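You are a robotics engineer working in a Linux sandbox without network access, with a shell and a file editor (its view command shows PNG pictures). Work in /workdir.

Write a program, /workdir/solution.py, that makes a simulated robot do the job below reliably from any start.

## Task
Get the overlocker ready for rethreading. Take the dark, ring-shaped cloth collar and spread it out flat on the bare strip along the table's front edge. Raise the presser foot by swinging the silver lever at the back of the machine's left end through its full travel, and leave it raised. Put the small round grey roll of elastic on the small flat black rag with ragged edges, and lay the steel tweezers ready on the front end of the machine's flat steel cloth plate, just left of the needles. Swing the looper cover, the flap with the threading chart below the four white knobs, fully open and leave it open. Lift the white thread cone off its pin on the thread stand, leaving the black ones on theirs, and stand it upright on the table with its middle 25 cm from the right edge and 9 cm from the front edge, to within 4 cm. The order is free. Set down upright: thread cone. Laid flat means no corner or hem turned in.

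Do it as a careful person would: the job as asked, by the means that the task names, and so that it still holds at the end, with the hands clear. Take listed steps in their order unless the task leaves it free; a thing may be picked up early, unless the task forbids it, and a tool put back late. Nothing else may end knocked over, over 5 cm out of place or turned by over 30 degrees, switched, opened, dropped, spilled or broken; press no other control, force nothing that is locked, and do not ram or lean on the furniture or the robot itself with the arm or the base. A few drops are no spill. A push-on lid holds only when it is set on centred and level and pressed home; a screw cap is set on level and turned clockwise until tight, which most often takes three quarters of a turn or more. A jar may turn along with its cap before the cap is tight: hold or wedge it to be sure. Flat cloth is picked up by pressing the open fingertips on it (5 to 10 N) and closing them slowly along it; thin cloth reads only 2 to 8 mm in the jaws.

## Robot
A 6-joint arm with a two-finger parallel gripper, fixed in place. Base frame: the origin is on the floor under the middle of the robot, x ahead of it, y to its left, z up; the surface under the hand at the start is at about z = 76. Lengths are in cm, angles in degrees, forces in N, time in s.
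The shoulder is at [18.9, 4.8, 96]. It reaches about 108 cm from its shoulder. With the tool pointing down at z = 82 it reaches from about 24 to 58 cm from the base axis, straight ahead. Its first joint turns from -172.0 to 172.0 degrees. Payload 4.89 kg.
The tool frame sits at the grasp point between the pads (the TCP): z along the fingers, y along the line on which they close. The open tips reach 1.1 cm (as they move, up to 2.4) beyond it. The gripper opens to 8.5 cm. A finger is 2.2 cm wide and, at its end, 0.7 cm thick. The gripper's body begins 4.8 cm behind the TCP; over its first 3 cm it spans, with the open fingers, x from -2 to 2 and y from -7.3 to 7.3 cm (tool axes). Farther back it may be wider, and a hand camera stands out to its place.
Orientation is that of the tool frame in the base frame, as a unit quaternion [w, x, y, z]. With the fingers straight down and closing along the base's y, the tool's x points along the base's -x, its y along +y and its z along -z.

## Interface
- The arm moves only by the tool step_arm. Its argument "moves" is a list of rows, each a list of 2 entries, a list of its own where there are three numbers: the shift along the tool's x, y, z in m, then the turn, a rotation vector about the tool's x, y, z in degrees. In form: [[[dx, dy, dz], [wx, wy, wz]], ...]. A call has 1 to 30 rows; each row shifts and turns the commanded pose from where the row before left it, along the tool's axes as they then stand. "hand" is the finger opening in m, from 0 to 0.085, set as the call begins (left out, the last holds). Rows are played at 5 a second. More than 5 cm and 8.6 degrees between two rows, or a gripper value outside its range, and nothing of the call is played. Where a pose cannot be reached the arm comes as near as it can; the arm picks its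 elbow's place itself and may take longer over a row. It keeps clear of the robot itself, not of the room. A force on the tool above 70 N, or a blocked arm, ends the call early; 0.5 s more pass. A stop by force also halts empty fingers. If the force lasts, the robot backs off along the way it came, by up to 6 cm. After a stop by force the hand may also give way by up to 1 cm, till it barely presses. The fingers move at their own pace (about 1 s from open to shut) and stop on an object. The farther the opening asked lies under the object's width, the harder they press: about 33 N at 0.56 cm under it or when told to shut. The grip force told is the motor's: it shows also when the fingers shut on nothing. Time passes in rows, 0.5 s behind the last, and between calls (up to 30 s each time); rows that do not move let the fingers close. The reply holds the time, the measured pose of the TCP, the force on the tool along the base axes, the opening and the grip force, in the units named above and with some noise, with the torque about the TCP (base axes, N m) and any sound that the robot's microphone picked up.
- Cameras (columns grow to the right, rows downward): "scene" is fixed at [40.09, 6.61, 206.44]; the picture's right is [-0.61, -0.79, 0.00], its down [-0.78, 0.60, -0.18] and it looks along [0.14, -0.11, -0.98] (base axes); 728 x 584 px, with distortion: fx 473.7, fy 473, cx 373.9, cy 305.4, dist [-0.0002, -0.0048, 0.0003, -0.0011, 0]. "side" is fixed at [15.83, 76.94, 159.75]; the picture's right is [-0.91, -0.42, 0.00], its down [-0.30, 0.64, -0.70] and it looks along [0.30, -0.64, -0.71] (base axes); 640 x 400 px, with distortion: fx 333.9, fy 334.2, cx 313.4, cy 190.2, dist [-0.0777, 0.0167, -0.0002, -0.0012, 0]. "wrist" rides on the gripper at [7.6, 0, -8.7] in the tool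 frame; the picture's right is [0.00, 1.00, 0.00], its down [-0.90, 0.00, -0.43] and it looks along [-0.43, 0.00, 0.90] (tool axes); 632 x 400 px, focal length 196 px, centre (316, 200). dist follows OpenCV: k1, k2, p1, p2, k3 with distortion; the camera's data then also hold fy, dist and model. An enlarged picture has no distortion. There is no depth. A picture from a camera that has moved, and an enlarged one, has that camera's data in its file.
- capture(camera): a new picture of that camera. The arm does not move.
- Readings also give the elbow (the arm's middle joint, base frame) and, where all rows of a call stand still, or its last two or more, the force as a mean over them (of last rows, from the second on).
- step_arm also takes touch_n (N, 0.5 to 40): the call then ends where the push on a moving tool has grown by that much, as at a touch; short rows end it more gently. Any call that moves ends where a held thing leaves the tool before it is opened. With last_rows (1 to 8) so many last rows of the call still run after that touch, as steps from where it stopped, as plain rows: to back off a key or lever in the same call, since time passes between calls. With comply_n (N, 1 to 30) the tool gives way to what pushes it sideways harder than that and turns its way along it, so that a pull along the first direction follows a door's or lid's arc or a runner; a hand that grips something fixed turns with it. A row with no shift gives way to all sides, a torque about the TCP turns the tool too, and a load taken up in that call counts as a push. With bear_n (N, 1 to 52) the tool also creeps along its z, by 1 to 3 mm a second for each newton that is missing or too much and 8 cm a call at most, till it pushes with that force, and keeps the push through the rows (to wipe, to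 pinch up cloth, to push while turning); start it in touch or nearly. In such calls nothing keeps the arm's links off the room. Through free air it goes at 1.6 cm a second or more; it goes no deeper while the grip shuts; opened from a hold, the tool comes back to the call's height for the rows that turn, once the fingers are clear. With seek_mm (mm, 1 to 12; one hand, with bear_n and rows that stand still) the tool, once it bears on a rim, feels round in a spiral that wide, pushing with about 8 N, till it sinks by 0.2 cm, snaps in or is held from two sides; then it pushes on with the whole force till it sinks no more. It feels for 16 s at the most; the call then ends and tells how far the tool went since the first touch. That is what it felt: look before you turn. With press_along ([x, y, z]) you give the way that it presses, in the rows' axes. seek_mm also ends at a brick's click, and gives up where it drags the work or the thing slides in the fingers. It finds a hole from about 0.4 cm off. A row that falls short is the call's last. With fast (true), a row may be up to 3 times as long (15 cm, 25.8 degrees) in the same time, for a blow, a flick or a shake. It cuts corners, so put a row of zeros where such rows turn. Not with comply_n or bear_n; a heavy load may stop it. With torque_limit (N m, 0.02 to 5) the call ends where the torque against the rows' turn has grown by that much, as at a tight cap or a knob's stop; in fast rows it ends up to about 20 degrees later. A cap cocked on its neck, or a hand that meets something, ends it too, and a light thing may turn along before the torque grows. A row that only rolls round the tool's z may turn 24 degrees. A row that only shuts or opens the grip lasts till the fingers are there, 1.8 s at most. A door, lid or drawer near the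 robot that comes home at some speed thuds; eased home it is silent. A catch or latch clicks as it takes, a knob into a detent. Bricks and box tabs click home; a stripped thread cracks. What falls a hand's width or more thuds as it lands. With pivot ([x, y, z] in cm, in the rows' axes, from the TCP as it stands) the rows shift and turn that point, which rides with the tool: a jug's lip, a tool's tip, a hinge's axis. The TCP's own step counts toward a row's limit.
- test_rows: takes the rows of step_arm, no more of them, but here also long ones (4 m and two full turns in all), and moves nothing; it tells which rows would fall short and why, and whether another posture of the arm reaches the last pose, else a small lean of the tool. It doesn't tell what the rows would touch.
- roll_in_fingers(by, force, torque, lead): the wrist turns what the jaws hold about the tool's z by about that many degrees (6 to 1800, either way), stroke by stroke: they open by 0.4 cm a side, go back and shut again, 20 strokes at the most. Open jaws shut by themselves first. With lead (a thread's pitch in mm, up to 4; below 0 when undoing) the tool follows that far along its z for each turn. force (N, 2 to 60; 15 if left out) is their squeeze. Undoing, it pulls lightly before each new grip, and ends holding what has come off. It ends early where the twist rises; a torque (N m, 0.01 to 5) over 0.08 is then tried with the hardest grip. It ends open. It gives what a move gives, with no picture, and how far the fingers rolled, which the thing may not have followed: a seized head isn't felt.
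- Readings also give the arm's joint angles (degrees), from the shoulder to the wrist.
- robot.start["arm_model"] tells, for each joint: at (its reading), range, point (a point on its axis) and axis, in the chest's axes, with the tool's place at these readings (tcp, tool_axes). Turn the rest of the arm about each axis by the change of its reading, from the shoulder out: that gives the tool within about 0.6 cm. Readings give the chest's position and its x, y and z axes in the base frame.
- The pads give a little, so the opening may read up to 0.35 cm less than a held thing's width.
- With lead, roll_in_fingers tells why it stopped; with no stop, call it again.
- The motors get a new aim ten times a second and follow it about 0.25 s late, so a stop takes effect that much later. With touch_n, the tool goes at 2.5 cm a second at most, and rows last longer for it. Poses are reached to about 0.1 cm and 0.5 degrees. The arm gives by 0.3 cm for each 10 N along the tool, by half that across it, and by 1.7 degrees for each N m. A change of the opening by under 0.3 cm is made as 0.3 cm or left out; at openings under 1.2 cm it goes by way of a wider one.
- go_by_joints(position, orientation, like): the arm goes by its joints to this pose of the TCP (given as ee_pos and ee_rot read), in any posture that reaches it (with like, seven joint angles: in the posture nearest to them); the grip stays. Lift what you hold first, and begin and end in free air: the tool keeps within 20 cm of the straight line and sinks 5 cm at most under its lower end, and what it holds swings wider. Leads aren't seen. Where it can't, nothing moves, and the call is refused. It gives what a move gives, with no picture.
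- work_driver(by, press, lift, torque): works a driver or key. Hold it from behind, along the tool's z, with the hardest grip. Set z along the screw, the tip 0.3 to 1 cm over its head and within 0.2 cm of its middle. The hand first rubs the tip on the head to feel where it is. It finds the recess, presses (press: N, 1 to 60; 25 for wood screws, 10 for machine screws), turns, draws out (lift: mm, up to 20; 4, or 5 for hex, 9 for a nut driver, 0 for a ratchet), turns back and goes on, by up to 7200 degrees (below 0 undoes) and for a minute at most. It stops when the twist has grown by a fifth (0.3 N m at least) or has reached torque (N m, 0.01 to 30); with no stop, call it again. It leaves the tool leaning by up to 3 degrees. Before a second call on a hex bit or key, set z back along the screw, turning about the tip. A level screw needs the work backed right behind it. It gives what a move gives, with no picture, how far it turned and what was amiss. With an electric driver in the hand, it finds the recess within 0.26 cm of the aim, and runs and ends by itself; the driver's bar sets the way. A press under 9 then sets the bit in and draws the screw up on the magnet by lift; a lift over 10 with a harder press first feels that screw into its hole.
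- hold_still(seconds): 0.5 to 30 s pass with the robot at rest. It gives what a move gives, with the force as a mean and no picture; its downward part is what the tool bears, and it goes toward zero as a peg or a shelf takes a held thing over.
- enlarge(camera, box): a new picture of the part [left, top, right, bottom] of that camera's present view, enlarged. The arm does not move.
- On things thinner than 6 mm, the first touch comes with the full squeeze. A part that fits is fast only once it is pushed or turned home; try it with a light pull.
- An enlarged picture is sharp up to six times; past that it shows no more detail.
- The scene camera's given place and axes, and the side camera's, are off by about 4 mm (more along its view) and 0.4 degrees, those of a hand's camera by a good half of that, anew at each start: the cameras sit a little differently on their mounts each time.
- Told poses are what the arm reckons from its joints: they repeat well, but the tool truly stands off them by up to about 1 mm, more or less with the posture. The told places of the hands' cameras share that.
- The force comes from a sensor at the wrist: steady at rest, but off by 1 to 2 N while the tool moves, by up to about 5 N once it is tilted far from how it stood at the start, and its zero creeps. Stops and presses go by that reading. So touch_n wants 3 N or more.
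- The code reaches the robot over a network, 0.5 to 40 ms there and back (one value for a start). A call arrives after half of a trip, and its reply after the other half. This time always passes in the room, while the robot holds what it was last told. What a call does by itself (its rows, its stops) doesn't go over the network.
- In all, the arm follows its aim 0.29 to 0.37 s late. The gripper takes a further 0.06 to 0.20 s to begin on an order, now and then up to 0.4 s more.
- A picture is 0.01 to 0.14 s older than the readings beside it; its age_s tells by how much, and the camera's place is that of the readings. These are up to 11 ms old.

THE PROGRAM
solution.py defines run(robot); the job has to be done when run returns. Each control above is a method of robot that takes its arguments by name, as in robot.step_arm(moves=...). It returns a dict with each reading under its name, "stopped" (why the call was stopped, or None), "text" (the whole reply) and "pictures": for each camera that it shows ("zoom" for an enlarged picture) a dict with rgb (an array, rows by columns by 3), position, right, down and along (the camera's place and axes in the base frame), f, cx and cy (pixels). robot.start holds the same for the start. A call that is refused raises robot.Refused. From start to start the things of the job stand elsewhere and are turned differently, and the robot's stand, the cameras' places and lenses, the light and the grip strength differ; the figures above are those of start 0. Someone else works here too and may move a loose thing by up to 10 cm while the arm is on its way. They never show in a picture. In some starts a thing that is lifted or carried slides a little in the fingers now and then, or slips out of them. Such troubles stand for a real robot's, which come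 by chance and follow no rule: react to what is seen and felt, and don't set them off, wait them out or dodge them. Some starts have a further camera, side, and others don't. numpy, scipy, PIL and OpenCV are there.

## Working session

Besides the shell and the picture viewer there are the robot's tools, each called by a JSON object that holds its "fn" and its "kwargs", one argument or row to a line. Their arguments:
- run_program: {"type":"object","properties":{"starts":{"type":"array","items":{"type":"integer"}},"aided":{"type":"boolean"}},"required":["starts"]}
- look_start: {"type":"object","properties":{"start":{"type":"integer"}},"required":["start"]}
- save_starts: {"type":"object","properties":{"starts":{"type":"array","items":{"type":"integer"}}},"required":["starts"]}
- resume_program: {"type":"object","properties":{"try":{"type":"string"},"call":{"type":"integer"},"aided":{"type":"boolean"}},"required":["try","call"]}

Start 0 reads:
clock: 0.0
ee_pos: [31.81, -30.96, 117.28]
ee_rot: [0.001, 0.0, 1.0, 0.0]
force: [0.0, 0.0, 0.0]
moment: [0.0, 0.0, 0.0]
opening: 8.52
grasp_force: 0.0
joint angles: [-69.6, -15.0, 0.0, 98.5, 83.6, 89.9, -69.7]
elbow: [2.8, 10.52, 137.11]
chest position: [0.01, 0.0, 96.01]
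chest axes: [[1.0, -0.0002, 0.0], [0.0002, 1.0, 0.0], [0.0, 0.0, 1.0]]
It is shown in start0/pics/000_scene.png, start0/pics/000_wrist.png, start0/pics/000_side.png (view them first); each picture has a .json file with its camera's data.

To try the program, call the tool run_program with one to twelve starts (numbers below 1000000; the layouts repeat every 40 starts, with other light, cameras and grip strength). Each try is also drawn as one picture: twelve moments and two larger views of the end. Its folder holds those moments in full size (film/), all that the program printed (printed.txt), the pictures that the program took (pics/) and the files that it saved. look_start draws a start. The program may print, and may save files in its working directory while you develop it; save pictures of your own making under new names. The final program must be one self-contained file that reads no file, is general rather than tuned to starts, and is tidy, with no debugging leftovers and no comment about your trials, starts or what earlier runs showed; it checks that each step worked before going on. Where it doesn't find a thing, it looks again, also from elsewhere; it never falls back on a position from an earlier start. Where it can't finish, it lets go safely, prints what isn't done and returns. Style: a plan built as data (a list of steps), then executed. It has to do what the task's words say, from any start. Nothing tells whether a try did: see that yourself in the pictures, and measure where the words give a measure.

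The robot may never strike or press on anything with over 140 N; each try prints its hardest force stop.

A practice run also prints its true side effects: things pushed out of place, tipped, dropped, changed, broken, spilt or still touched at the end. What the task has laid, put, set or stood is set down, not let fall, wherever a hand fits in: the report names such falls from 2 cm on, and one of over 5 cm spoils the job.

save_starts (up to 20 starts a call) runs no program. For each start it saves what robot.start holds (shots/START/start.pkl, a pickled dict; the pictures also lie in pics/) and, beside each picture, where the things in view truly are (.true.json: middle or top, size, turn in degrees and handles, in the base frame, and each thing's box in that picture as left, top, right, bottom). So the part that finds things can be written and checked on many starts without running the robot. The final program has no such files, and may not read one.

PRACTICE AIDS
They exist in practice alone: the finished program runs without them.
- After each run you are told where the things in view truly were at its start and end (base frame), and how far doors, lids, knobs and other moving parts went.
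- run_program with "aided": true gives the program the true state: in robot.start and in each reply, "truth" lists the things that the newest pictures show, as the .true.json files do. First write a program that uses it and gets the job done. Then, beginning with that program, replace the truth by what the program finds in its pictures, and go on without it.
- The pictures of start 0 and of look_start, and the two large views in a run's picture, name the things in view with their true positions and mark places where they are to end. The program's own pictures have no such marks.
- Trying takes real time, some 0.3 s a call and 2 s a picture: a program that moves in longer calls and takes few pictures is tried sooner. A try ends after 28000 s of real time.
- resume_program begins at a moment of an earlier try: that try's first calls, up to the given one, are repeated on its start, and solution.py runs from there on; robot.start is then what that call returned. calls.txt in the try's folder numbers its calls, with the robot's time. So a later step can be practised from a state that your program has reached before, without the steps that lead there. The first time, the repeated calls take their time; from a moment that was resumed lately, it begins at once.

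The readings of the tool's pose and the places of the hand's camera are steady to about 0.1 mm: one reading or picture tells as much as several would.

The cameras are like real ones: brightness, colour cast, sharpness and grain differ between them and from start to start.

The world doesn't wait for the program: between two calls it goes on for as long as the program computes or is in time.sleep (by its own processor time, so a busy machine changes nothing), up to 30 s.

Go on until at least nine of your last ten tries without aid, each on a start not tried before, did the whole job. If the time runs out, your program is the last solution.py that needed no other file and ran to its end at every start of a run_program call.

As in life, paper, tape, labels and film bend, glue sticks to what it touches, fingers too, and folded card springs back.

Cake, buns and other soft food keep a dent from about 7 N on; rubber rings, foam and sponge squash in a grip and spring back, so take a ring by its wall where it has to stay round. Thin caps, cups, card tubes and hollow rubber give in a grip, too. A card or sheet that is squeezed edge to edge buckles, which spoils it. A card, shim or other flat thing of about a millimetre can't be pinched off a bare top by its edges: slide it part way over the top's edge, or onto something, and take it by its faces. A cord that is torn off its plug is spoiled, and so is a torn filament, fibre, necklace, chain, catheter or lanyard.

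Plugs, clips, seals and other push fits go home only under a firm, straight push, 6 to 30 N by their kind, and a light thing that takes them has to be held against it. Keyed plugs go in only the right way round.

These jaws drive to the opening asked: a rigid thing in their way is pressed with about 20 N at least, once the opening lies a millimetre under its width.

```bash
cd /workdir; ls -laR . | head -50; cat start0/pics/*.json; nproc; free -g; python3 -c "import cv2, scipy, numpy; print(cv2.__version__, scipy.__version__, numpy.__version__)"; pip list 2>/dev/null
```

```text
.:
total 16
drwxr-xr-x  4 agent agent 4096 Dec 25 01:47 .
drwxr-xr-x 22 root  root  4096 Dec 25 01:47 ..
drwxr-xr-x  2 agent agent 4096 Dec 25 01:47 pics
drwxr-xr-x  3 agent agent 4096 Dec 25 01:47 start0

./pics:
total 8
drwxr-xr-x 2 agent agent 4096 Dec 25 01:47 .
drwxr-xr-x 4 agent agent 4096 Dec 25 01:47 ..

./start0:
total 12
drwxr-xr-x 3 agent agent 4096 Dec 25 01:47 .
drwxr-xr-x 4 agent agent 4096 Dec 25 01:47 ..
drwxr-xr-x 2 agent agent 4096 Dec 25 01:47 pics

./start0/pics:
total 1320
drwxr-xr-x 2 agent agent   4096 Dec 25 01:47 .
drwxr-xr-x 3 agent agent   4096 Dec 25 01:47 ..
-rw-r--r-- 1 agent agent    276 Jan  1  1970 000_scene.json
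-rw-r--r-- 1 agent agent 604352 Jan  1  1970 000_scene.png
-rw-r--r-- 1 agent agent    276 Jan  1  1970 000_side.json
-rw-r--r-- 1 agent agent 348332 Jan  1  1970 000_side.png
-rw-r--r-- 1 agent agent    195 Jan  1  1970 000_wrist.json
-rw-r--r-- 1 agent agent 370807 Jan  1  1970 000_wrist.png
{"position": [40.09, 6.61, 206.44], "right": [-0.6078, -0.7941, 0.0], "down": [-0.7817, 0.5983, -0.1758], "along": [0.1396, -0.1069, -0.9844], "f": 473.7, "cx": 373.9, "cy": 305.4, "fy": 473.0, "dist": [-0.0002, -0.0048, 0.0003, -0.0011, 0], "model": "radial", "age_s": 0.076}{"position": [15.83, 76.94, 159.75], "right": [-0.9054, -0.4247, 0.0], "down": [-0.3021, 0.644, -0.7029], "along": [0.2985, -0.6363, -0.7113], "f": 333.9, "cx": 313.4, "cy": 190.2, "fy": 334.2, "dist": [-0.0777, 0.0167, -0.0002, -0.0012, 0], "model": "radial", "age_s": 0.068}{"position": [24.29, -30.92, 125.94], "right": [-0.001, 1.0, -0.0013], "down": [0.9015, 0.0015, 0.4327], "along": [0.4327, -0.0007, -0.9015], "f": 196.0, "cx": 316.0, "cy": 200.0, "age_s": 0.017}2
               total        used        free      shared  buff/cache   available
Mem:               3           0           3           0           0           3
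Swap:              0           0           0
4.12.0 1.16.1 2.3.5
```

View /workdir/start0/pics/000_scene.png

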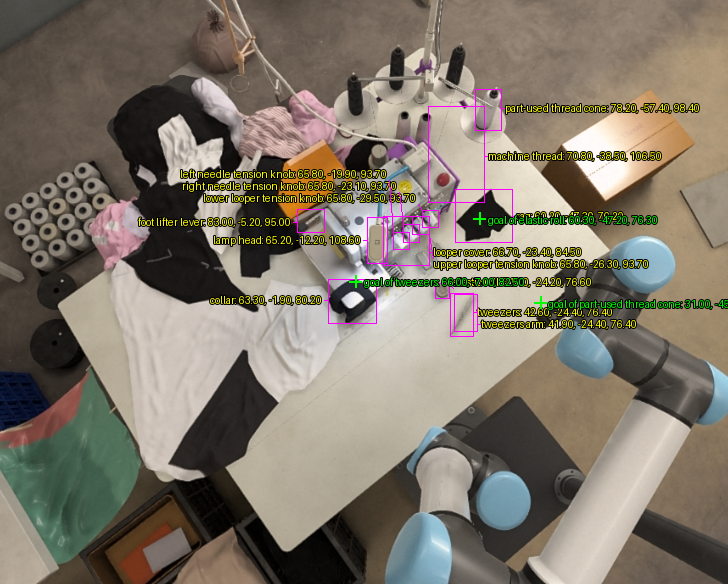

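View /workdir/start0/pics/000_wrist.png

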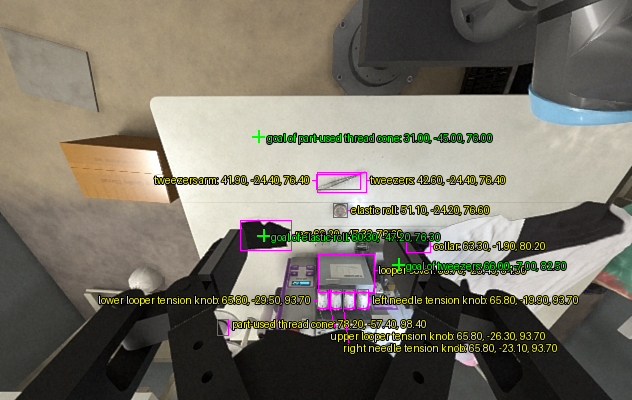

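View /workdir/start0/pics/000_side.png

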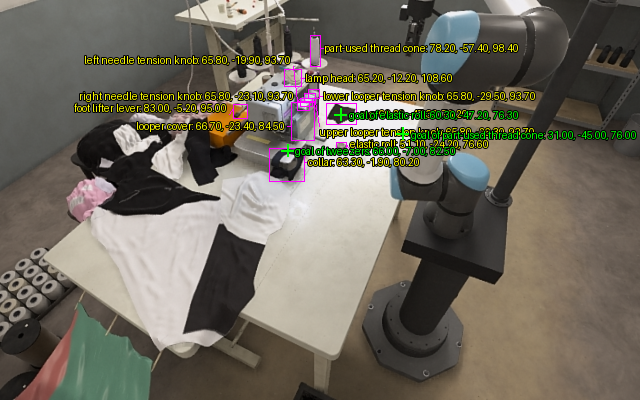

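{"fn": "save_starts", "kwargs": {
  "starts": [0,1,2,3,4,5,6,7,8,9,10,11,12,13,14,15,16,17,18,19]
}}

```text
shots/0: start.pkl, pics/000_scene.true.json, pics/000_wrist.true.json, pics/000_side.true.json
shots/1: start.pkl, pics/000_scene.true.json, pics/000_wrist.true.json, pics/000_side.true.json
shots/2: start.pkl, pics/000_scene.true.json, pics/000_wrist.true.json, pics/000_side.true.json
shots/3: start.pkl, pics/000_scene.true.json, pics/000_wrist.true.json, pics/000_side.true.json
shots/4: start.pkl, pics/000_scene.true.json, pics/000_wrist.true.json, pics/000_side.true.json
shots/5: start.pkl, pics/000_scene.true.json, pics/000_wrist.true.json, pics/000_side.true.json
shots/6: start.pkl, pics/000_scene.true.json, pics/000_wrist.true.json, pics/000_side.true.json
shots/7: start.pkl, pics/000_scene.true.json, pics/000_wrist.true.json, pics/000_side.true.json
shots/8: start.pkl, pics/000_scene.true.json, pics/000_wrist.true.json, pics/000_side.true.json
shots/9: start.pkl, pics/000_scene.true.json, pics/000_wrist.true.json, pics/000_side.true.json
shots/10: start.pkl, pics/000_scene.true.json, pics/000_wrist.true.json, pics/000_side.true.json
shots/11: start.pkl, pics/000_scene.true.json, pics/000_wrist.true.json, pics/000_side.true.json
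shots/12: start.pkl, pics/000_scene.true.json, pics/000_wrist.true.json, pics/000_side.true.json
shots/13: start.pkl, pics/000_scene.true.json, pics/000_wrist.true.json, pics/000_side.true.json
shots/14: start.pkl, pics/000_scene.true.json, pics/000_wrist.true.json, pics/000_side.true.json
shots/15: start.pkl, pics/000_scene.true.json, pics/000_wrist.true.json, pics/000_side.true.json
shots/16: start.pkl, pics/000_scene.true.json, pics/000_wrist.true.json, pics/000_side.true.json
shots/17: start.pkl, pics/000_scene.true.json, pics/000_wrist.true.json, pics/000_side.true.json
shots/18: start.pkl, pics/000_scene.true.json, pics/000_wrist.true.json, pics/000_side.true.json
shots/19: start.pkl, pics/000_scene.true.json, pics/000_wrist.true.json, pics/000_side.true.json
```

```bash
cd /workdir; ls -R shots/0; cat shots/0/pics/000_scene.true.json; echo; python3 -c "
import pickle
s=pickle.load(open('shots/0/start.pkl','rb'))
for k,v in s.items():
    if k=='pictures':
        for c,p in v.items(): print(c,{a:(b if a!='rgb' else b.shape) for a,b in p.items()})
    else: print(k,v)
"
```

```text
shots/0:
pics
start.pkl

shots/0/pics:
000_scene.json
000_scene.png
000_scene.true.json
000_side.json
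000_side.png
000_side.true.json
000_wrist.json
000_wrist.png
000_wrist.true.json
{"time_s": 0.0, "things": [{"name": "collar", "centre": [63.3, -1.9, 80.2], "corners": [[68.8, 2.4, 76.3], [59.6, 2.1, 78.9], [59.6, -7.6, 80.0], [66.8, -6.6, 82.6]], "top_z": 82.8, "own_corners": [[61.8, 0.7, 76.1], [60.1, -6.4, 77.1], [66.8, -6.6, 82.6], [68.8, 2.4, 76.3]], "lies_open": 0.67, "box": [328, 279, 376, 323]}, {"name": "sewing table front", "top": [35.5, -9.0, 76.0], "size": [114.0, 25.0], "yaw": -90.0}, {"name": "foot lifter lever", "centre": [83.0, -5.2, 95.0], "handles": [[83.1, -2.8, 95.0]], "moves": "turns", "axis": [-1.0, 0.0, 0.0], "pivot": [83.0, -9.0, 95.0], "now": -0.0, "shut_open": [0.0, 40.0], "box": [297, 209, 324, 232]}, {"name": "elastic roll", "centre": [51.1, -24.2, 76.6], "size": [4.0, 4.0, 1.2], "yaw": 83.0, "tilt": 0, "foot_top_z": [76.0, 77.2], "box": [435, 283, 449, 298]}, {"name": "rag", "centre": [60.2, -47.3, 76.2], "corners": [[65.9, -54.8, 76.1], [64.4, -40.1, 76.1], [58.2, -38.6, 76.1], [55.3, -53.9, 76.2]], "top_z": 76.6, "own_corners": [[58.2, -38.6, 76.1], [55.3, -53.9, 76.2], [65.9, -54.8, 76.1], [64.4, -40.1, 76.1]], "lies_open": 1.0, "box": [455, 189, 512, 242]}, {"name": "tweezers", "centre": [42.6, -24.4, 76.4], "size": [13.7, 0.7, 0.8], "yaw": -69.0, "tilt": 0, "foot_top_z": [76.0, 76.8], "box": [450, 293, 473, 336]}, {"name": "cloth plate", "top": [66.0, -7.0, 82.5], "size": [14.0, 9.0], "yaw": -90.0}, {"name": "looper cover", "centre": [66.7, -23.4, 84.5], "handles": [[65.4, -26.8, 88.9]], "moves": "turns", "axis": [0.0, -1.0, 0.0], "pivot": [66.4, -23.0, 77.7], "now": -0.0, "shut_open": [0.0, 80.0], "box": [383, 216, 429, 265]}, {"name": "part-used thread cone", "centre": [78.2, -57.4, 98.4], "size": [4.6, 4.6, 12.8], "yaw": -30.0, "tilt":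 0, "foot_top_z": [92.0, 104.8], "box": [475, 89, 501, 130]}, {"name": "lamp head", "centre": [65.2, -12.2, 108.6], "moves": "turns", "axis": [-0.75, 0.66, 0.0], "pivot": [69.2, -15.9, 108.5], "now": 0.0, "shut_open": [-50.0, 50.0], "box": [367, 217, 387, 263]}, {"name": "machine thread", "centre": [70.8, -38.5, 106.5], "corners": [[73.7, -47.6, 114.5], [67.8, -29.3, 98.7], [67.8, -29.3, 98.7], [73.7, -47.6, 114.5]], "top_z": 114.5, "box": [428, 106, 484, 202]}, {"name": "lower looper tension knob", "centre": [65.8, -29.5, 93.7], "handles": [[64.9, -29.5, 93.7]], "moves": "turns", "axis": [1.0, 0.0, 0.0], "pivot": [66.0, -29.5, 93.7], "now": 0.0, "shut_open": [-120.0, 120.0], "box": [422, 210, 438, 227]}, {"name": "upper looper tension knob", "centre": [65.8, -26.3, 93.7], "handles": [[64.9, -26.3, 93.7]], "moves": "turns", "axis": [1.0, 0.0, 0.0], "pivot": [66.0, -26.3, 93.7], "now": 0.0, "shut_open": [-120.0, 120.0], "box": [412, 216, 429, 234]}, {"name": "right needle tension knob", "centre": [65.8, -23.1, 93.7], "handles": [[64.9, -23.1, 93.7]], "moves": "turns", "axis": [1.0, 0.0, 0.0], "pivot": [66.0, -23.1, 93.7], "now": 0.0, "shut_open": [-120.0, 120.0], "box": [403, 224, 419, 242]}, {"name": "tweezers arm", "centre": [41.9, -24.4, 76.4], "moves": "turns", "axis": [0.0, 0.0, 1.0], "pivot": [40.3, -19.2, 76.3], "now": -0.0, "shut_open": [0.0, 4.0], "box": [454, 294, 477, 331]}, {"name": "left needle tension knob", "centre": [65.8, -19.9, 93.7], "handles": [[64.9, -19.9, 93.7]], "moves": "turns", "axis": [1.0, 0.0, 0.0], "pivot": [66.0, -19.9, 93.7], "now": 0.0, "shut_open": [-120.0, 120.0], "box": [393, 232, 409, 249]}]}
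stopped None
text clock: 0.0
ee_pos: [31.81, -30.96, 117.28]
ee_rot: [0.001, 0.0, 1.0, 0.0]
force: [0.0, 0.0, 0.0]
moment: [0.0, 0.0, 0.0]
opening: 8.52
grasp_force: 0.0
joint angles: [-69.6, -15.0, 0.0, 98.5, 83.6, 89.9, -69.7]
elbow: [2.8, 10.52, 137.11]
chest position: [0.01, 0.0, 96.01]
chest axes: [[1.0, -0.0002, 0.0], [0.0002, 1.0, 0.0], [0.0, 0.0, 1.0]]
clock 0.0
ee_pos [31.81, -30.96, 117.28]
ee_rot [0.001, 0.0, 1.0, 0.0]
force [0.0, 0.0, 0.0]
moment [0.0, 0.0, 0.0]
opening 8.52
grasp_force 0.0
joint angles [-69.6, -15.0, 0.0, 98.5, 83.6, 89.9, -69.7]
elbow [2.8, 10.52, 137.11]
chest position [0.01, 0.0, 96.01]
chest axes [[1.0, -0.0002, 0.0], [0.0002, 1.0, 0.0], [0.0, 0.0, 1.0]]
scene {'position': array([ 40.09,   6.61, 206.44]), 'right': array([-0.6078, -0.7941,  0.    ]), 'down': array([-0.7817,  0.5983, -0.1758]), 'along': array([ 0.1396, -0.1069, -0.9844]), 'f': 473.7, 'cx': 373.9, 'cy': 305.4, 'fy': 473.0, 'dist': array([-0.0002, -0.0048,  0.0003, -0.0011,  0.    ]), 'model': 'radial', 'age_s': 0.076, 'rgb': (584, 728, 3)}
wrist {'position': array([ 24.29, -30.92, 125.94]), 'right': array([-0.001 ,  1.    , -0.0013]), 'down': array([0.9015, 0.0015, 0.4327]), 'along': array([ 4.327e-01, -7.000e-04, -9.015e-01]), 'f': 196.0, 'cx': 316.0, 'cy': 200.0, 'age_s': 0.017, 'rgb': (400, 632, 3)}
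side {'position': array([ 15.83,  76.94, 159.75]), 'right': array([-0.9054, -0.4247,  0.    ]), 'down': array([-0.3021,  0.644 , -0.7029]), 'along': array([ 0.2985, -0.6363, -0.7113]), 'f': 333.9, 'cx': 313.4, 'cy': 190.2, 'fy': 334.2, 'dist': array([-0.0777,  0.0167, -0.0002, -0.0012,  0.    ]), 'model': 'radial', 'age_s': 0.068, 'rgb': (400, 640, 3)}
arm_model {'at': [-69.64, -14.98, 0.0, 98.48, 83.59, 89.9, -69.69], 'range': [[-170.0, 170.0], [-95.0, 112.0], [0.0, 0.0], [2.0, 164.0], [-66.0, 273.0], [-170.0, 170.0], [-175.0, 175.0]], 'point': [[6.0, 0.0, 0.0], [18.94, 4.8, 0.0], [18.94, 4.8, 0.0], [2.84, 10.54, 41.06], [16.39, -25.98, 45.49], [28.29, -21.56, 45.49], [31.79, -30.94, 35.5]], 'axis': [[0.0, 0.0, 1.0], [0.9375, 0.3479, 0.0], [0.0, 0.0, 0.0], [0.9375, 0.3479, 0.0], [-0.9375, -0.3479, 0.0], [-0.3479, 0.9375, -0.0014], [0.0022, -0.0007, -1.0]], 'slides': [False, False, False, False, False, False, False], 'tcp': [31.82, -30.95, 21.3], 'tool_axes': [[-1.0, -0.0008, -0.0022], [-0.0008, 1.0, -0.0007], [0.0022, -0.0007, -1.0]]}
```

View /workdir/shots/0/pics/000_scene.png

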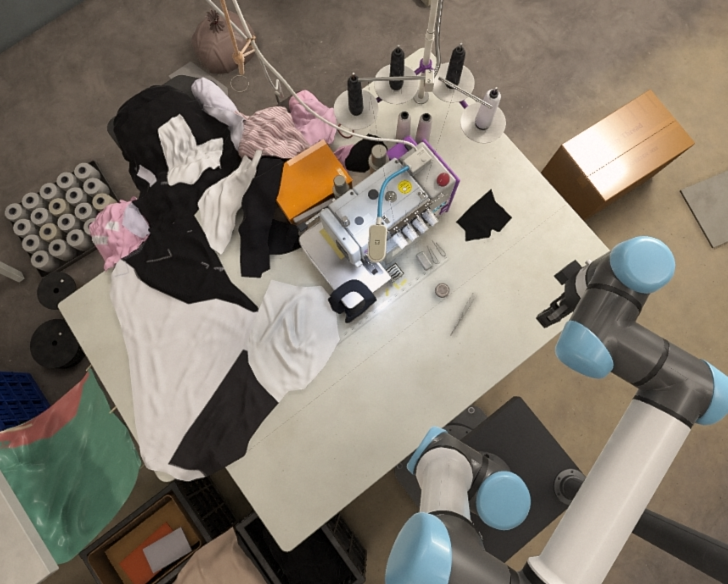

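{"fn": "save_starts", "kwargs": {
  "starts": [20,21,22,23,24,25,26,27,28,29,30,31,32,33,34,35,36,37,38,39]
}}

```text
shots/20: start.pkl, pics/000_scene.true.json, pics/000_wrist.true.json, pics/000_side.true.json
shots/21: start.pkl, pics/000_scene.true.json, pics/000_wrist.true.json, pics/000_side.true.json
shots/22: start.pkl, pics/000_scene.true.json, pics/000_wrist.true.json, pics/000_side.true.json
shots/23: start.pkl, pics/000_scene.true.json, pics/000_wrist.true.json, pics/000_side.true.json
shots/24: start.pkl, pics/000_scene.true.json, pics/000_wrist.true.json, pics/000_side.true.json
shots/25: start.pkl, pics/000_scene.true.json, pics/000_wrist.true.json, pics/000_side.true.json
shots/26: start.pkl, pics/000_scene.true.json, pics/000_wrist.true.json, pics/000_side.true.json
shots/27: start.pkl, pics/000_scene.true.json, pics/000_wrist.true.json, pics/000_side.true.json
shots/28: start.pkl, pics/000_scene.true.json, pics/000_wrist.true.json, pics/000_side.true.json
shots/29: start.pkl, pics/000_scene.true.json, pics/000_wrist.true.json, pics/000_side.true.json
shots/30: start.pkl, pics/000_scene.true.json, pics/000_wrist.true.json, pics/000_side.true.json
shots/31: start.pkl, pics/000_scene.true.json, pics/000_wrist.true.json, pics/000_side.true.json
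shots/32: start.pkl, pics/000_scene.true.json, pics/000_wrist.true.json, pics/000_side.true.json
shots/33: start.pkl, pics/000_scene.true.json, pics/000_wrist.true.json, pics/000_side.true.json
shots/34: start.pkl, pics/000_scene.true.json, pics/000_wrist.true.json, pics/000_side.true.json
shots/35: start.pkl, pics/000_scene.true.json, pics/000_wrist.true.json, pics/000_side.true.json
shots/36: start.pkl, pics/000_scene.true.json, pics/000_wrist.true.json, pics/000_side.true.json
shots/37: start.pkl, pics/000_scene.true.json, pics/000_wrist.true.json, pics/000_side.true.json
shots/38: start.pkl, pics/000_scene.true.json, pics/000_wrist.true.json, pics/000_side.true.json
shots/39: start.pkl, pics/000_scene.true.json, pics/000_wrist.true.json, pics/000_side.true.json
```

```bash
cd /workdir; mkdir -p dev; cat > dev/common.py <<'E'
import pickle, json, glob, os, numpy as np, cv2
def load(i):
    s=pickle.load(open(f'/workdir/shots/{i}/start.pkl','rb'))
    T={}
    for f in sorted(glob.glob(f'/workdir/shots/{i}/pics/*.true.json')):
        for t in json.load(open(f))['things']:
            T.setdefault(t['name'],t)
    return s,T
E
cd dev; python3 -c "
from common import *
for i in range(20):
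    s,T=load(i)
    print(i,list(s['pictures']),s['ee_pos'],s['ee_rot'],s['chest position'],s['chest axes'][0], s['joint angles'])
    print('   scene',s['pictures']['scene']['position'],s['pictures']['scene']['f'],s['pictures']['scene']['rgb'].shape)
    for n in ['sewing table front','cloth plate','foot lifter lever','looper cover','part-used thread cone','lamp head','elastic roll','tweezers','rag','collar']:
        t=T.get(n)
        if t is None: print('   ',n,None); continue
        print('   ',n,{k:v for k,v in t.items() if k in ('centre','top','yaw','pivot','axis','now','size','lies_open','top_z')})
" | head -150
```

```text
0 ['scene', 'wrist', 'side'] [31.81, -30.96, 117.28] [0.001, 0.0, 1.0, 0.0] [0.01, 0.0, 96.01] [1.0, -0.0002, 0.0] [-69.6, -15.0, 0.0, 98.5, 83.6, 89.9, -69.7]
   scene [ 40.09   6.61 206.44] 473.7 (584, 728, 3)
    sewing table front {'top': [35.5, -9.0, 76.0], 'size': [114.0, 25.0], 'yaw': -90.0}
    cloth plate {'top': [66.0, -7.0, 82.5], 'size': [14.0, 9.0], 'yaw': -90.0}
    foot lifter lever {'centre': [83.0, -5.2, 95.0], 'axis': [-1.0, 0.0, 0.0], 'pivot': [83.0, -9.0, 95.0], 'now': -0.0}
    looper cover {'centre': [66.7, -23.4, 84.5], 'axis': [0.0, -1.0, 0.0], 'pivot': [66.4, -23.0, 77.7], 'now': -0.0}
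    part-used thread cone {'centre': [78.2, -57.4, 98.4], 'size': [4.6, 4.6, 12.8], 'yaw': -30.0}
    lamp head {'centre': [65.2, -12.2, 108.6], 'axis': [-0.75, 0.66, 0.0], 'pivot': [69.2, -15.9, 108.5], 'now': 0.0}
    elastic roll {'centre': [51.1, -24.2, 76.6], 'size': [4.0, 4.0, 1.2], 'yaw': 83.0}
    tweezers {'centre': [42.6, -24.4, 76.4], 'size': [13.7, 0.7, 0.8], 'yaw': -69.0}
    rag {'centre': [60.2, -47.3, 76.2], 'top_z': 76.6, 'lies_open': 1.0}
    collar {'centre': [63.3, -1.9, 80.2], 'top_z': 82.8, 'lies_open': 0.67}
1 ['scene', 'wrist', 'side'] [35.2, -43.6, 118.97] [0.0, 0.0, 1.0, 0.0] [0.02, -0.0, 96.02] [1.0, 0.0, 0.0] [-71.0, 2.5, 0.0, 80.6, 83.1, 90.0, -71.0]
   scene [ 27.25  46.53 230.43] 575.6 (584, 728, 3)
    sewing table front {'top': [35.5, -9.0, 76.0], 'size': [114.0, 25.0], 'yaw': -90.0}
    cloth plate {'top': [66.0, -7.0, 82.5], 'size': [14.0, 9.0], 'yaw': -90.0}
    foot lifter lever {'centre': [83.0, -5.2, 95.0], 'axis': [-1.0, 0.0, 0.0], 'pivot': [83.0, -9.0, 95.0], 'now': -0.0}
    looper cover {'centre': [66.7, -23.3, 84.5], 'axis': [0.0, -1.0, 0.0], 'pivot': [66.4, -23.0, 77.7], 'now': -0.0}
    part-used thread cone {'centre': [78.2, -57.4, 98.4], 'size': [4.6, 4.6, 12.8], 'yaw': -30.0}
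    lamp head {'centre': [65.2, -12.2, 108.6], 'axis': [-0.75, 0.66, 0.0], 'pivot': [69.2, -15.9, 108.5], 'now': 0.0}
    elastic roll {'centre': [53.8, -27.6, 76.6], 'size': [4.0, 4.0, 1.2], 'yaw': -90.0}
    tweezers {'centre': [46.3, -26.4, 76.4], 'size': [13.7, 0.7, 0.8], 'yaw': -56.0}
    rag {'centre': [60.3, -47.3, 76.2], 'top_z': 76.6, 'lies_open': 1.0}
    collar {'centre': [63.3, -1.9, 80.2], 'top_z': 82.8, 'lies_open': 0.67}
2 ['scene', 'wrist', 'side'] [57.81, 12.8, 114.9] [0.001, 0.0, 1.0, 0.001] [0.0, -0.01, 96.0] [1.0, -0.0002, 0.0] [-0.7, 3.3, 0.0, 85.7, 89.1, 89.9, -0.7]
   scene [ 76.29  18.   202.74] 551.6 (584, 728, 3)
    sewing table front {'top': [35.5, 11.0, 76.0], 'size': [114.0, 25.0], 'yaw': -90.0}
    cloth plate {'top': [66.0, 13.0, 82.5], 'size': [14.0, 9.0], 'yaw': -90.0}
    foot lifter lever {'centre': [83.0, 14.8, 95.0], 'axis': [-1.0, 0.0, 0.0], 'pivot': [83.0, 11.0, 95.0], 'now': -0.0}
    looper cover {'centre': [66.7, -3.4, 84.5], 'axis': [0.0, -1.0, 0.0], 'pivot': [66.4, -3.0, 77.7], 'now': -0.0}
    part-used thread cone {'centre': [78.2, -37.4, 98.4], 'size': [4.6, 4.6, 12.8], 'yaw': -30.0}
    lamp head {'centre': [65.2, 7.8, 108.6], 'axis': [-0.75, 0.66, 0.0], 'pivot': [69.2, 4.1, 108.5], 'now': 0.0}
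    elastic roll {'centre': [50.7, -4.0, 76.6], 'size': [4.0, 4.0, 1.2], 'yaw': 68.0}
    tweezers {'centre': [40.1, -7.6, 76.4], 'size': [13.7, 0.7, 0.8], 'yaw': 164.0}
    rag {'centre': [60.3, -27.3, 76.2], 'top_z': 76.6, 'lies_open': 1.0}
    collar {'centre': [63.3, 18.1, 80.2], 'top_z': 82.8, 'lies_open': 0.67}
3 ['scene', 'wrist', 'side'] [50.34, -24.7, 117.07] [0.0, -0.001, 1.0, 0.0] [-0.0, 0.01, 96.01] [1.0, 0.0004, 0.0] [-44.5, -0.2, 0.0, 86.1, 85.9, 90.0, -44.5]
   scene [ 70.47  -7.25 201.83] 609.3 (584, 728, 3)
    sewing table front {'top': [38.5, 11.7, 76.0], 'size': [114.0, 25.0], 'yaw': -45.0}
    cloth plate {'top': [58.7, 34.7, 82.5], 'size': [14.0, 9.0], 'yaw': -45.0}
    foot lifter lever {'centre': [69.4, 48.0, 95.0], 'axis': [-0.71, -0.71, 0.0], 'pivot': [72.1, 45.3, 95.0], 'now': -0.0}
    looper cover {'centre': [70.7, 23.6, 84.5], 'axis': [0.71, -0.71, 0.0], 'pivot': [70.3, 23.6, 77.7], 'now': -0.0}
    part-used thread cone {'centre': [103.0, 7.7, 98.4], 'size': [4.6, 4.6, 12.8], 'yaw': 15.0}
    lamp head None
    elastic roll {'centre': [59.7, -2.7, 76.6], 'size': [4.0, 4.0, 1.2], 'yaw': -62.0}
    tweezers {'centre': [61.1, 7.3, 76.4], 'size': [13.7, 0.7, 0.8], 'yaw': 121.0}
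    rag {'centre': [83.1, 2.1, 76.2], 'top_z': 76.6, 'lies_open': 1.0}
    collar {'centre': [53.1, 36.4, 80.2], 'top_z': 82.8, 'lies_open': 0.67}
4 ['scene', 'wrist', 'side'] [43.11, 19.86, 123.71] [0.0, 0.0, 1.0, 0.0] [-0.0, 0.01, 96.01] [1.0, 0.0, 0.0] [9.6, -10.8, 0.0, 85.8, 75.0, 90.0, 9.5]
   scene [ -8.6   46.38 205.1 ] 435.2 (584, 728, 3)
    sewing table front {'top': [17.3, 32.9, 76.0], 'size': [114.0, 25.0], 'yaw': -45.0}
    cloth plate {'top': [37.5, 55.9, 82.5], 'size': [14.0, 9.0], 'yaw': -45.0}
    foot lifter lever {'centre': [48.2, 69.1, 95.0], 'axis': [-0.71, -0.71, 0.0], 'pivot': [50.9, 66.5, 95.0], 'now': -0.0}
    looper cover {'centre': [49.5, 44.8, 84.5], 'axis': [0.71, -0.71, 0.0], 'pivot': [49.1, 44.8, 77.7], 'now': -0.0}
    part-used thread cone {'centre': [81.7, 28.9, 98.4], 'size': [4.6, 4.6, 12.8], 'yaw': 15.0}
    lamp head {'centre': [40.6, 51.6, 108.6], 'axis': [-1.0, -0.07, 0.0], 'pivot': [46.0, 51.8, 108.5], 'now': 0.0}
    elastic roll {'centre': [47.3, 29.6, 76.6], 'size': [4.0, 4.0, 1.2], 'yaw': -126.0}
    tweezers {'centre': [39.1, 22.3, 76.4], 'size': [13.7, 0.7, 0.8], 'yaw': 28.0}
    rag {'centre': [61.9, 23.3, 76.2], 'top_z': 76.6, 'lies_open': 1.0}
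    collar {'centre': [31.9, 57.6, 80.2], 'top_z': 82.8, 'lies_open': 0.67}
5 ['scene', 'wrist', 'side'] [39.38, 26.45, 122.37] [0.0, 0.001, 1.0, 0.0] [0.02, -0.01, 96.01] [1.0, -0.0002, 0.0] [20.0, -10.5, 0.0, 87.6, 77.0, 90.0, 20.1]
   scene [ 35.04 -28.23 201.62] 475.5 (584, 728, 3)
    sewing table front {'top': [35.5, 11.0, 76.0], 'size': [114.0, 25.0], 'yaw': -90.0}
    cloth plate {'top': [66.0, 13.0, 82.5], 'size': [14.0, 9.0], 'yaw': -90.0}
    foot lifter lever {'centre': [83.0, 14.8, 95.0], 'axis': [-1.0, 0.0, 0.0], 'pivot': [83.0, 11.0, 95.0], 'now': -0.0}
    looper cover {'centre': [66.7, -3.4, 84.5], 'axis': [0.0, -1.0, 0.0], 'pivot': [66.4, -3.0, 77.7], 'now': -0.0}
    part-used thread cone {'centre': [78.2, -37.4, 98.4], 'size': [4.6, 4.6, 12.8], 'yaw': -30.0}
    lamp head {'centre': [65.2, 7.8, 108.6], 'axis': [-0.75, 0.66, 0.0], 'pivot': [69.2, 4.1, 108.5], 'now': 0.0}
    elastic roll {'centre': [43.4, -5.5, 76.6], 'size': [4.0, 4.0, 1.2], 'yaw': -35.0}
    tweezers {'centre': [54.9, -4.9, 76.4], 'size': [13.7, 0.7, 0.8], 'yaw': 81.0}
    rag {'centre': [60.3, -27.3, 76.2], 'top_z': 76.6, 'lies_open': 1.0}
    collar {'centre': [63.3, 18.1, 80.2], 'top_z': 82.8, 'lies_open': 0.67}
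6 ['scene', 'wrist', 'side'] [38.42, -35.14, 118.24] [0.0, 0.0, 1.0, 0.0] [-0.01, -0.01, 96.0] [1.0, -0.0002, 0.0] [-63.6, -4.2, 0.0, 88.3, 84.1, 90.0, -63.5]
   scene [ 46.6   -3.27 206.84] 499.5 (584, 728, 3)
    sewing table front {'top': [40.5, -14.0, 76.0], 'size': [114.0, 25.0], 'yaw': -90.0}
    cloth plate {'top': [71.0, -12.0, 82.5], 'size': [14.0, 9.0], 'yaw': -90.0}
    foot lifter lever {'centre': [88.0, -10.2, 95.0], 'axis': [-1.0, 0.0, 0.0], 'pivot': [88.0, -14.0, 95.0], 'now': -0.0}
    looper cover {'centre': [71.7, -28.4, 84.5], 'axis': [0.0, -1.0, 0.0], 'pivot': [71.4, -28.0, 77.7], 'now': -0.0}
    part-used thread cone {'centre': [83.2, -62.4, 98.4], 'size': [4.6, 4.6, 12.8], 'yaw': -30.0}
    lamp head {'centre': [70.2, -17.2, 108.6], 'axis': [-0.75, 0.66, 0.0], 'pivot': [74.2, -20.9, 108.5], 'now': 0.0}
    elastic roll {'centre': [48.2, -33.4, 76.6], 'size': [4.0, 4.0, 1.2], 'yaw': -60.0}
    tweezers {'centre': [62.2, -32.4, 76.4], 'size': [13.7, 0.7, 0.8], 'yaw': -82.0}
    rag {'centre': [65.2, -52.3, 76.2], 'top_z': 76.6, 'lies_open': 1.0}
    collar {'centre': [68.3, -6.9, 80.2], 'top_z': 82.8, 'lies_open': 0.67}
7 ['scene', 'wrist', 'side'] [45.37, -20.65, 123.01] [0.0, 0.0, 1.0, -0.001] [-0.0, 0.01, 96.0] [1.0, -0.0002, 0.0] [-45.2, -7.8, 0.0, 84.3, 76.6, 90.1, -45.2]
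   scene [ 58.62  17.68 208.73] 553.7 (584, 728, 3)
    sewing table front {'top': [40.5, 6.0, 76.0], 'size': [114.0, 25.0], 'yaw': -90.0}
    cloth plate {'top': [71.0, 8.0, 82.5], 'size': [14.0, 9.0], 'yaw': -90.0}
    foot lifter lever {'centre': [88.0, 9.8, 95.0], 'axis': [-1.0, 0.0, 0.0], 'pivot': [88.0, 6.0, 95.0], 'now': -0.0}
    looper cover {'centre': [71.7, -8.4, 84.5], 'axis': [0.0, -1.0, 0.0], 'pivot': [71.4, -8.0, 77.7], 'now': -0.0}
    part-used thread cone {'centre': [83.2, -42.4, 98.4], 'size': [4.6, 4.6, 12.8], 'yaw': -30.0}
    lamp head {'centre': [70.2, 2.8, 108.6], 'axis': [-0.75, 0.66, 0.0], 'pivot': [74.2, -0.9, 108.5], 'now': 0.0}
    elastic roll {'centre': [55.0, -13.9, 76.6], 'size': [4.0, 4.0, 1.2], 'yaw': -14.0}
    tweezers {'centre': [45.6, -14.3, 76.4], 'size': [13.7, 0.7, 0.8], 'yaw': 118.0}
    rag {'centre': [65.2, -32.3, 76.2], 'top_z': 76.6, 'lies_open': 1.0}
    collar {'centre': [68.3, 13.1, 80.2], 'top_z': 82.8, 'lies_open': 0.67}
8 ['scene', 'wrist', 'side'] [41.16, 18.66, 120.47] [0.0, 0.0, 1.0, 0.0] [0.01, 0.01, 96.0] [1.0, 0.0, 0.0] [8.3, -15.0, 0.0, 93.8, 78.8, 90.1, 8.3]
   scene [ 29.73 -38.03 199.8 ] 497.5 (584, 728, 3)
    sewing table front {'top': [35.5, 1.0, 76.0], 'size': [114.0, 25.0], 'yaw': -90.0}
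    cloth plate {'top': [66.0, 3.0, 82.5], 'size': [14.0, 9.0], 'yaw': -90.0}
    foot lifter lever {'centre': [83.0, 4.8, 95.0], 'axis': [-1.0, 0.0, 0.0], 'pivot': [83.0, 1.0, 95.0], 'now': -0.0}
    looper cover {'centre': [66.7, -13.3, 84.5], 'axis': [0.0, -1.0, 0.0], 'pivot': [66.4, -13.0, 77.7], 'now': -0.0}
    part-used thread cone {'centre': [78.2, -47.4, 98.4], 'size': [4.6, 4.6, 12.8], 'yaw': -30.0}
    lamp head {'centre': [65.2, -2.2, 108.6], 'axis': [-0.75, 0.66, 0.0], 'pivot': [69.2, -5.9, 108.5], 'now': 0.0}
    elastic roll {'centre': [53.0, -22.9, 76.6], 'size': [4.0, 4.0, 1.2], 'yaw': 179.0}
    tweezers {'centre': [45.7, -18.7, 76.4], 'size': [13.7, 0.7, 0.8], 'yaw': 61.0}
    rag {'centre': [60.3, -37.3, 76.2], 'top_z': 76.6, 'lies_open': 1.0}
    collar {'centre': [63.3, 8.1, 80.2], 'top_z': 82.8, 'lies_open': 0.67}
9 ['scene', 'wrist', 'side'] [46.26, -31.6, 117.51] [-0.001, 0.001, 1.0, 0.001] [-0.0, 0.02, 96.0] [1.0, -0.0002, 0.0] [-53.3, 0.5, 0.0, 84.8, 85.2, 90.0, -53.2]
   scene [ 30.98  22.05 199.31] 442.2 (584, 728, 3)
    sewing table front {'top': [35.5, -19.0, 76.0], 'size': [114.0, 25.0], 'yaw': -90.0}
    cloth plate {'top': [66.0, -17.0, 82.5], 'size': [14.0, 9.0], 'yaw': -90.0}
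    foot lifter lever {'centre': [83.0, -15.2, 95.0], 'axis': [-1.0, 0.0, 0.0], 'pivot': [83.0, -19.0, 95.0], 'now': -0.0}
    looper cover {'centre': [66.7, -33.4, 84.5], 'axis': [0.0, -1.0, 0.0], 'pivot': [66.4, -33.0, 77.7], 'now': -0.0}
    part-used thread cone {'centre': [78.2, -67.4, 98.4], 'size': [4.6, 4.6, 12.8], 'yaw': -30.0}
    lamp head {'centre': [65.2, -22.2, 108.6], 'axis': [-0.75, 0.66, 0.0], 'pivot': [69.2, -25.9, 108.5], 'now': 0.0}
    elastic roll {'centre': [51.8, -43.3, 76.6], 'size': [4.0, 4.0, 1.2], 'yaw': -76.0}
    tweezers {'centre': [42.8, -39.4, 76.4], 'size': [13.7, 0.7, 0.8], 'yaw': 43.0}
    rag {'centre': [60.2, -57.3, 76.2], 'top_z': 76.6, 'lies_open': 1.0}
    collar {'centre': [63.3, -11.9, 80.2], 'top_z': 82.8, 'lies_open': 0.67}
10 ['scene', 'wrist', 'side'] [44.41, 16.62, 122.38] [0.0, 0.001, 1.0, 0.0] [-0.01, -0.01, 95.98] [1.0, -0.0002, 0.0] [4.7, -11.6, 0.0, 88.4, 76.8, 90.0, 4.8]
   scene [ 12.4  -26.57 200.79] 527.6 (584, 728, 3)
    sewing table front {'top': [35.5, 1.0, 76.0], 'size': [114.0, 25.0], 'yaw': -90.0}
    cloth plate {'top': [66.0, 3.0, 82.5], 'size': [14.0, 9.0], 'yaw': -90.0}
    foot lifter lever {'centre': [83.0, 4.8, 95.0], 'axis': [-1.0, 0.0, 0.0], 'pivot': [83.0, 1.0, 95.0], 'now': -0.0}
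    looper cover {'centre': [66.7, -13.4, 84.5], 'axis': [0.0, -1.0, 0.0], 'pivot': [66.4, -13.0, 77.7], 'now': -0.0}
    part-used thread cone {'centre': [78.2, -47.4, 98.4], 'size': [4.6, 4.6, 12.8], 'yaw': -30.0}
    lamp head {'centre': [65.2, -2.2, 108.6], 'axis': [-0.75, 0.66, 0.0], 'pivot': [69.2, -5.9, 108.5], 'now': 0.0}
    elastic roll {'centre': [46.5, -11.4, 76.6], 'size': [4.0, 4.0, 1.2], 'yaw': -48.0}
    tweezers {'centre': [57.2, -17.4, 76.4], 'size': [13.7, 0.7, 0.8], 'yaw': -82.0}
    rag {'centre': [60.2, -37.3, 76.2], 'top_z': 76.6, 'lies_open': 1.0}
    collar {'centre': [63.3, 8.1, 80.2], 'top_z': 82.8, 'lies_open': 0.67}
11 ['scene', 'wrist', 'side'] [43.97, 34.76, 117.11] [0.0, 0.0, 1.0, 0.0] [-0.0, 0.0, 96.0] [1.0, -0.0002, 0.0] [27.4, 0.8, 0.0, 85.1, 85.8, 90.0, 27.4]
   scene [ 29.12 -14.46 203.55] 489.1 (584, 728, 3)
    sewing table front {'top': [35.5, 11.0, 76.0], 'size': [114.0, 25.0], 'yaw': -90.0}
    cloth plate {'top': [66.0, 13.0, 82.5], 'size': [14.0, 9.0], 'yaw': -90.0}
    foot lifter lever {'centre': [83.0, 14.8, 95.0], 'axis': [-1.0, 0.0, 0.0], 'pivot': [83.0, 11.0, 95.0], 'now': -0.0}
    looper cover {'centre': [66.7, -3.4, 84.5], 'axis': [0.0, -1.0, 0.0], 'pivot': [66.4, -3.0, 77.7], 'now': -0.0}
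    part-used thread cone {'centre': [78.2, -37.4, 98.4], 'size': [4.6, 4.6, 12.8], 'yaw': -30.0}
    lamp head {'centre': [65.2, 7.8, 108.6], 'axis': [-0.75, 0.66, 0.0], 'pivot': [69.2, 4.1, 108.5], 'now': 0.0}
    elastic roll {'centre': [49.8, -2.3, 76.6], 'size': [4.0, 4.0, 1.2], 'yaw': 24.0}
    tweezers {'centre': [57.2, -7.4, 76.4], 'size': [13.7, 0.7, 0.8], 'yaw': -82.0}
    rag {'centre': [60.3, -27.3, 76.2], 'top_z': 76.6, 'lies_open': 1.0}
    collar {'centre': [63.3, 18.1, 80.2], 'top_z': 82.8, 'lies_open': 0.67}
12 ['scene', 'wrist', 'side'] [49.59, 21.0, 117.51] [0.0, 0.0, 1.0, 0.0] [-0.02, 0.02, 95.98] [1.0, 0.0, 0.0] [9.6, -3.5, 0.0, 88.7, 85.3, 90.0, 9.6]
   scene [ 70.51  22.46 204.57] 557.7 (584, 728, 3)
    sewing table front {'top': [35.5, 21.0, 76.0], 'size': [114.0, 25.0], 'yaw': -90.0}
    cloth plate {'top': [66.0, 23.0, 82.5], 'size': [14.0, 9.0], 'yaw': -90.0}
    foot lifter lever {'centre': [83.0, 24.8, 95.0], 'axis': [-1.0, 0.0, 0.0], 'pivot': [83.0, 21.0, 95.0], 'now': -0.0}
    looper cover {'centre': [66.7, 6.7, 84.5], 'axis': [0.0, -1.0, 0.0], 'pivot': [66.4, 7.0, 77.7], 'now': -0.0}Exception ignored on flushing sys.stdout:
BrokenPipeError: [Errno 32] Broken pipe
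```

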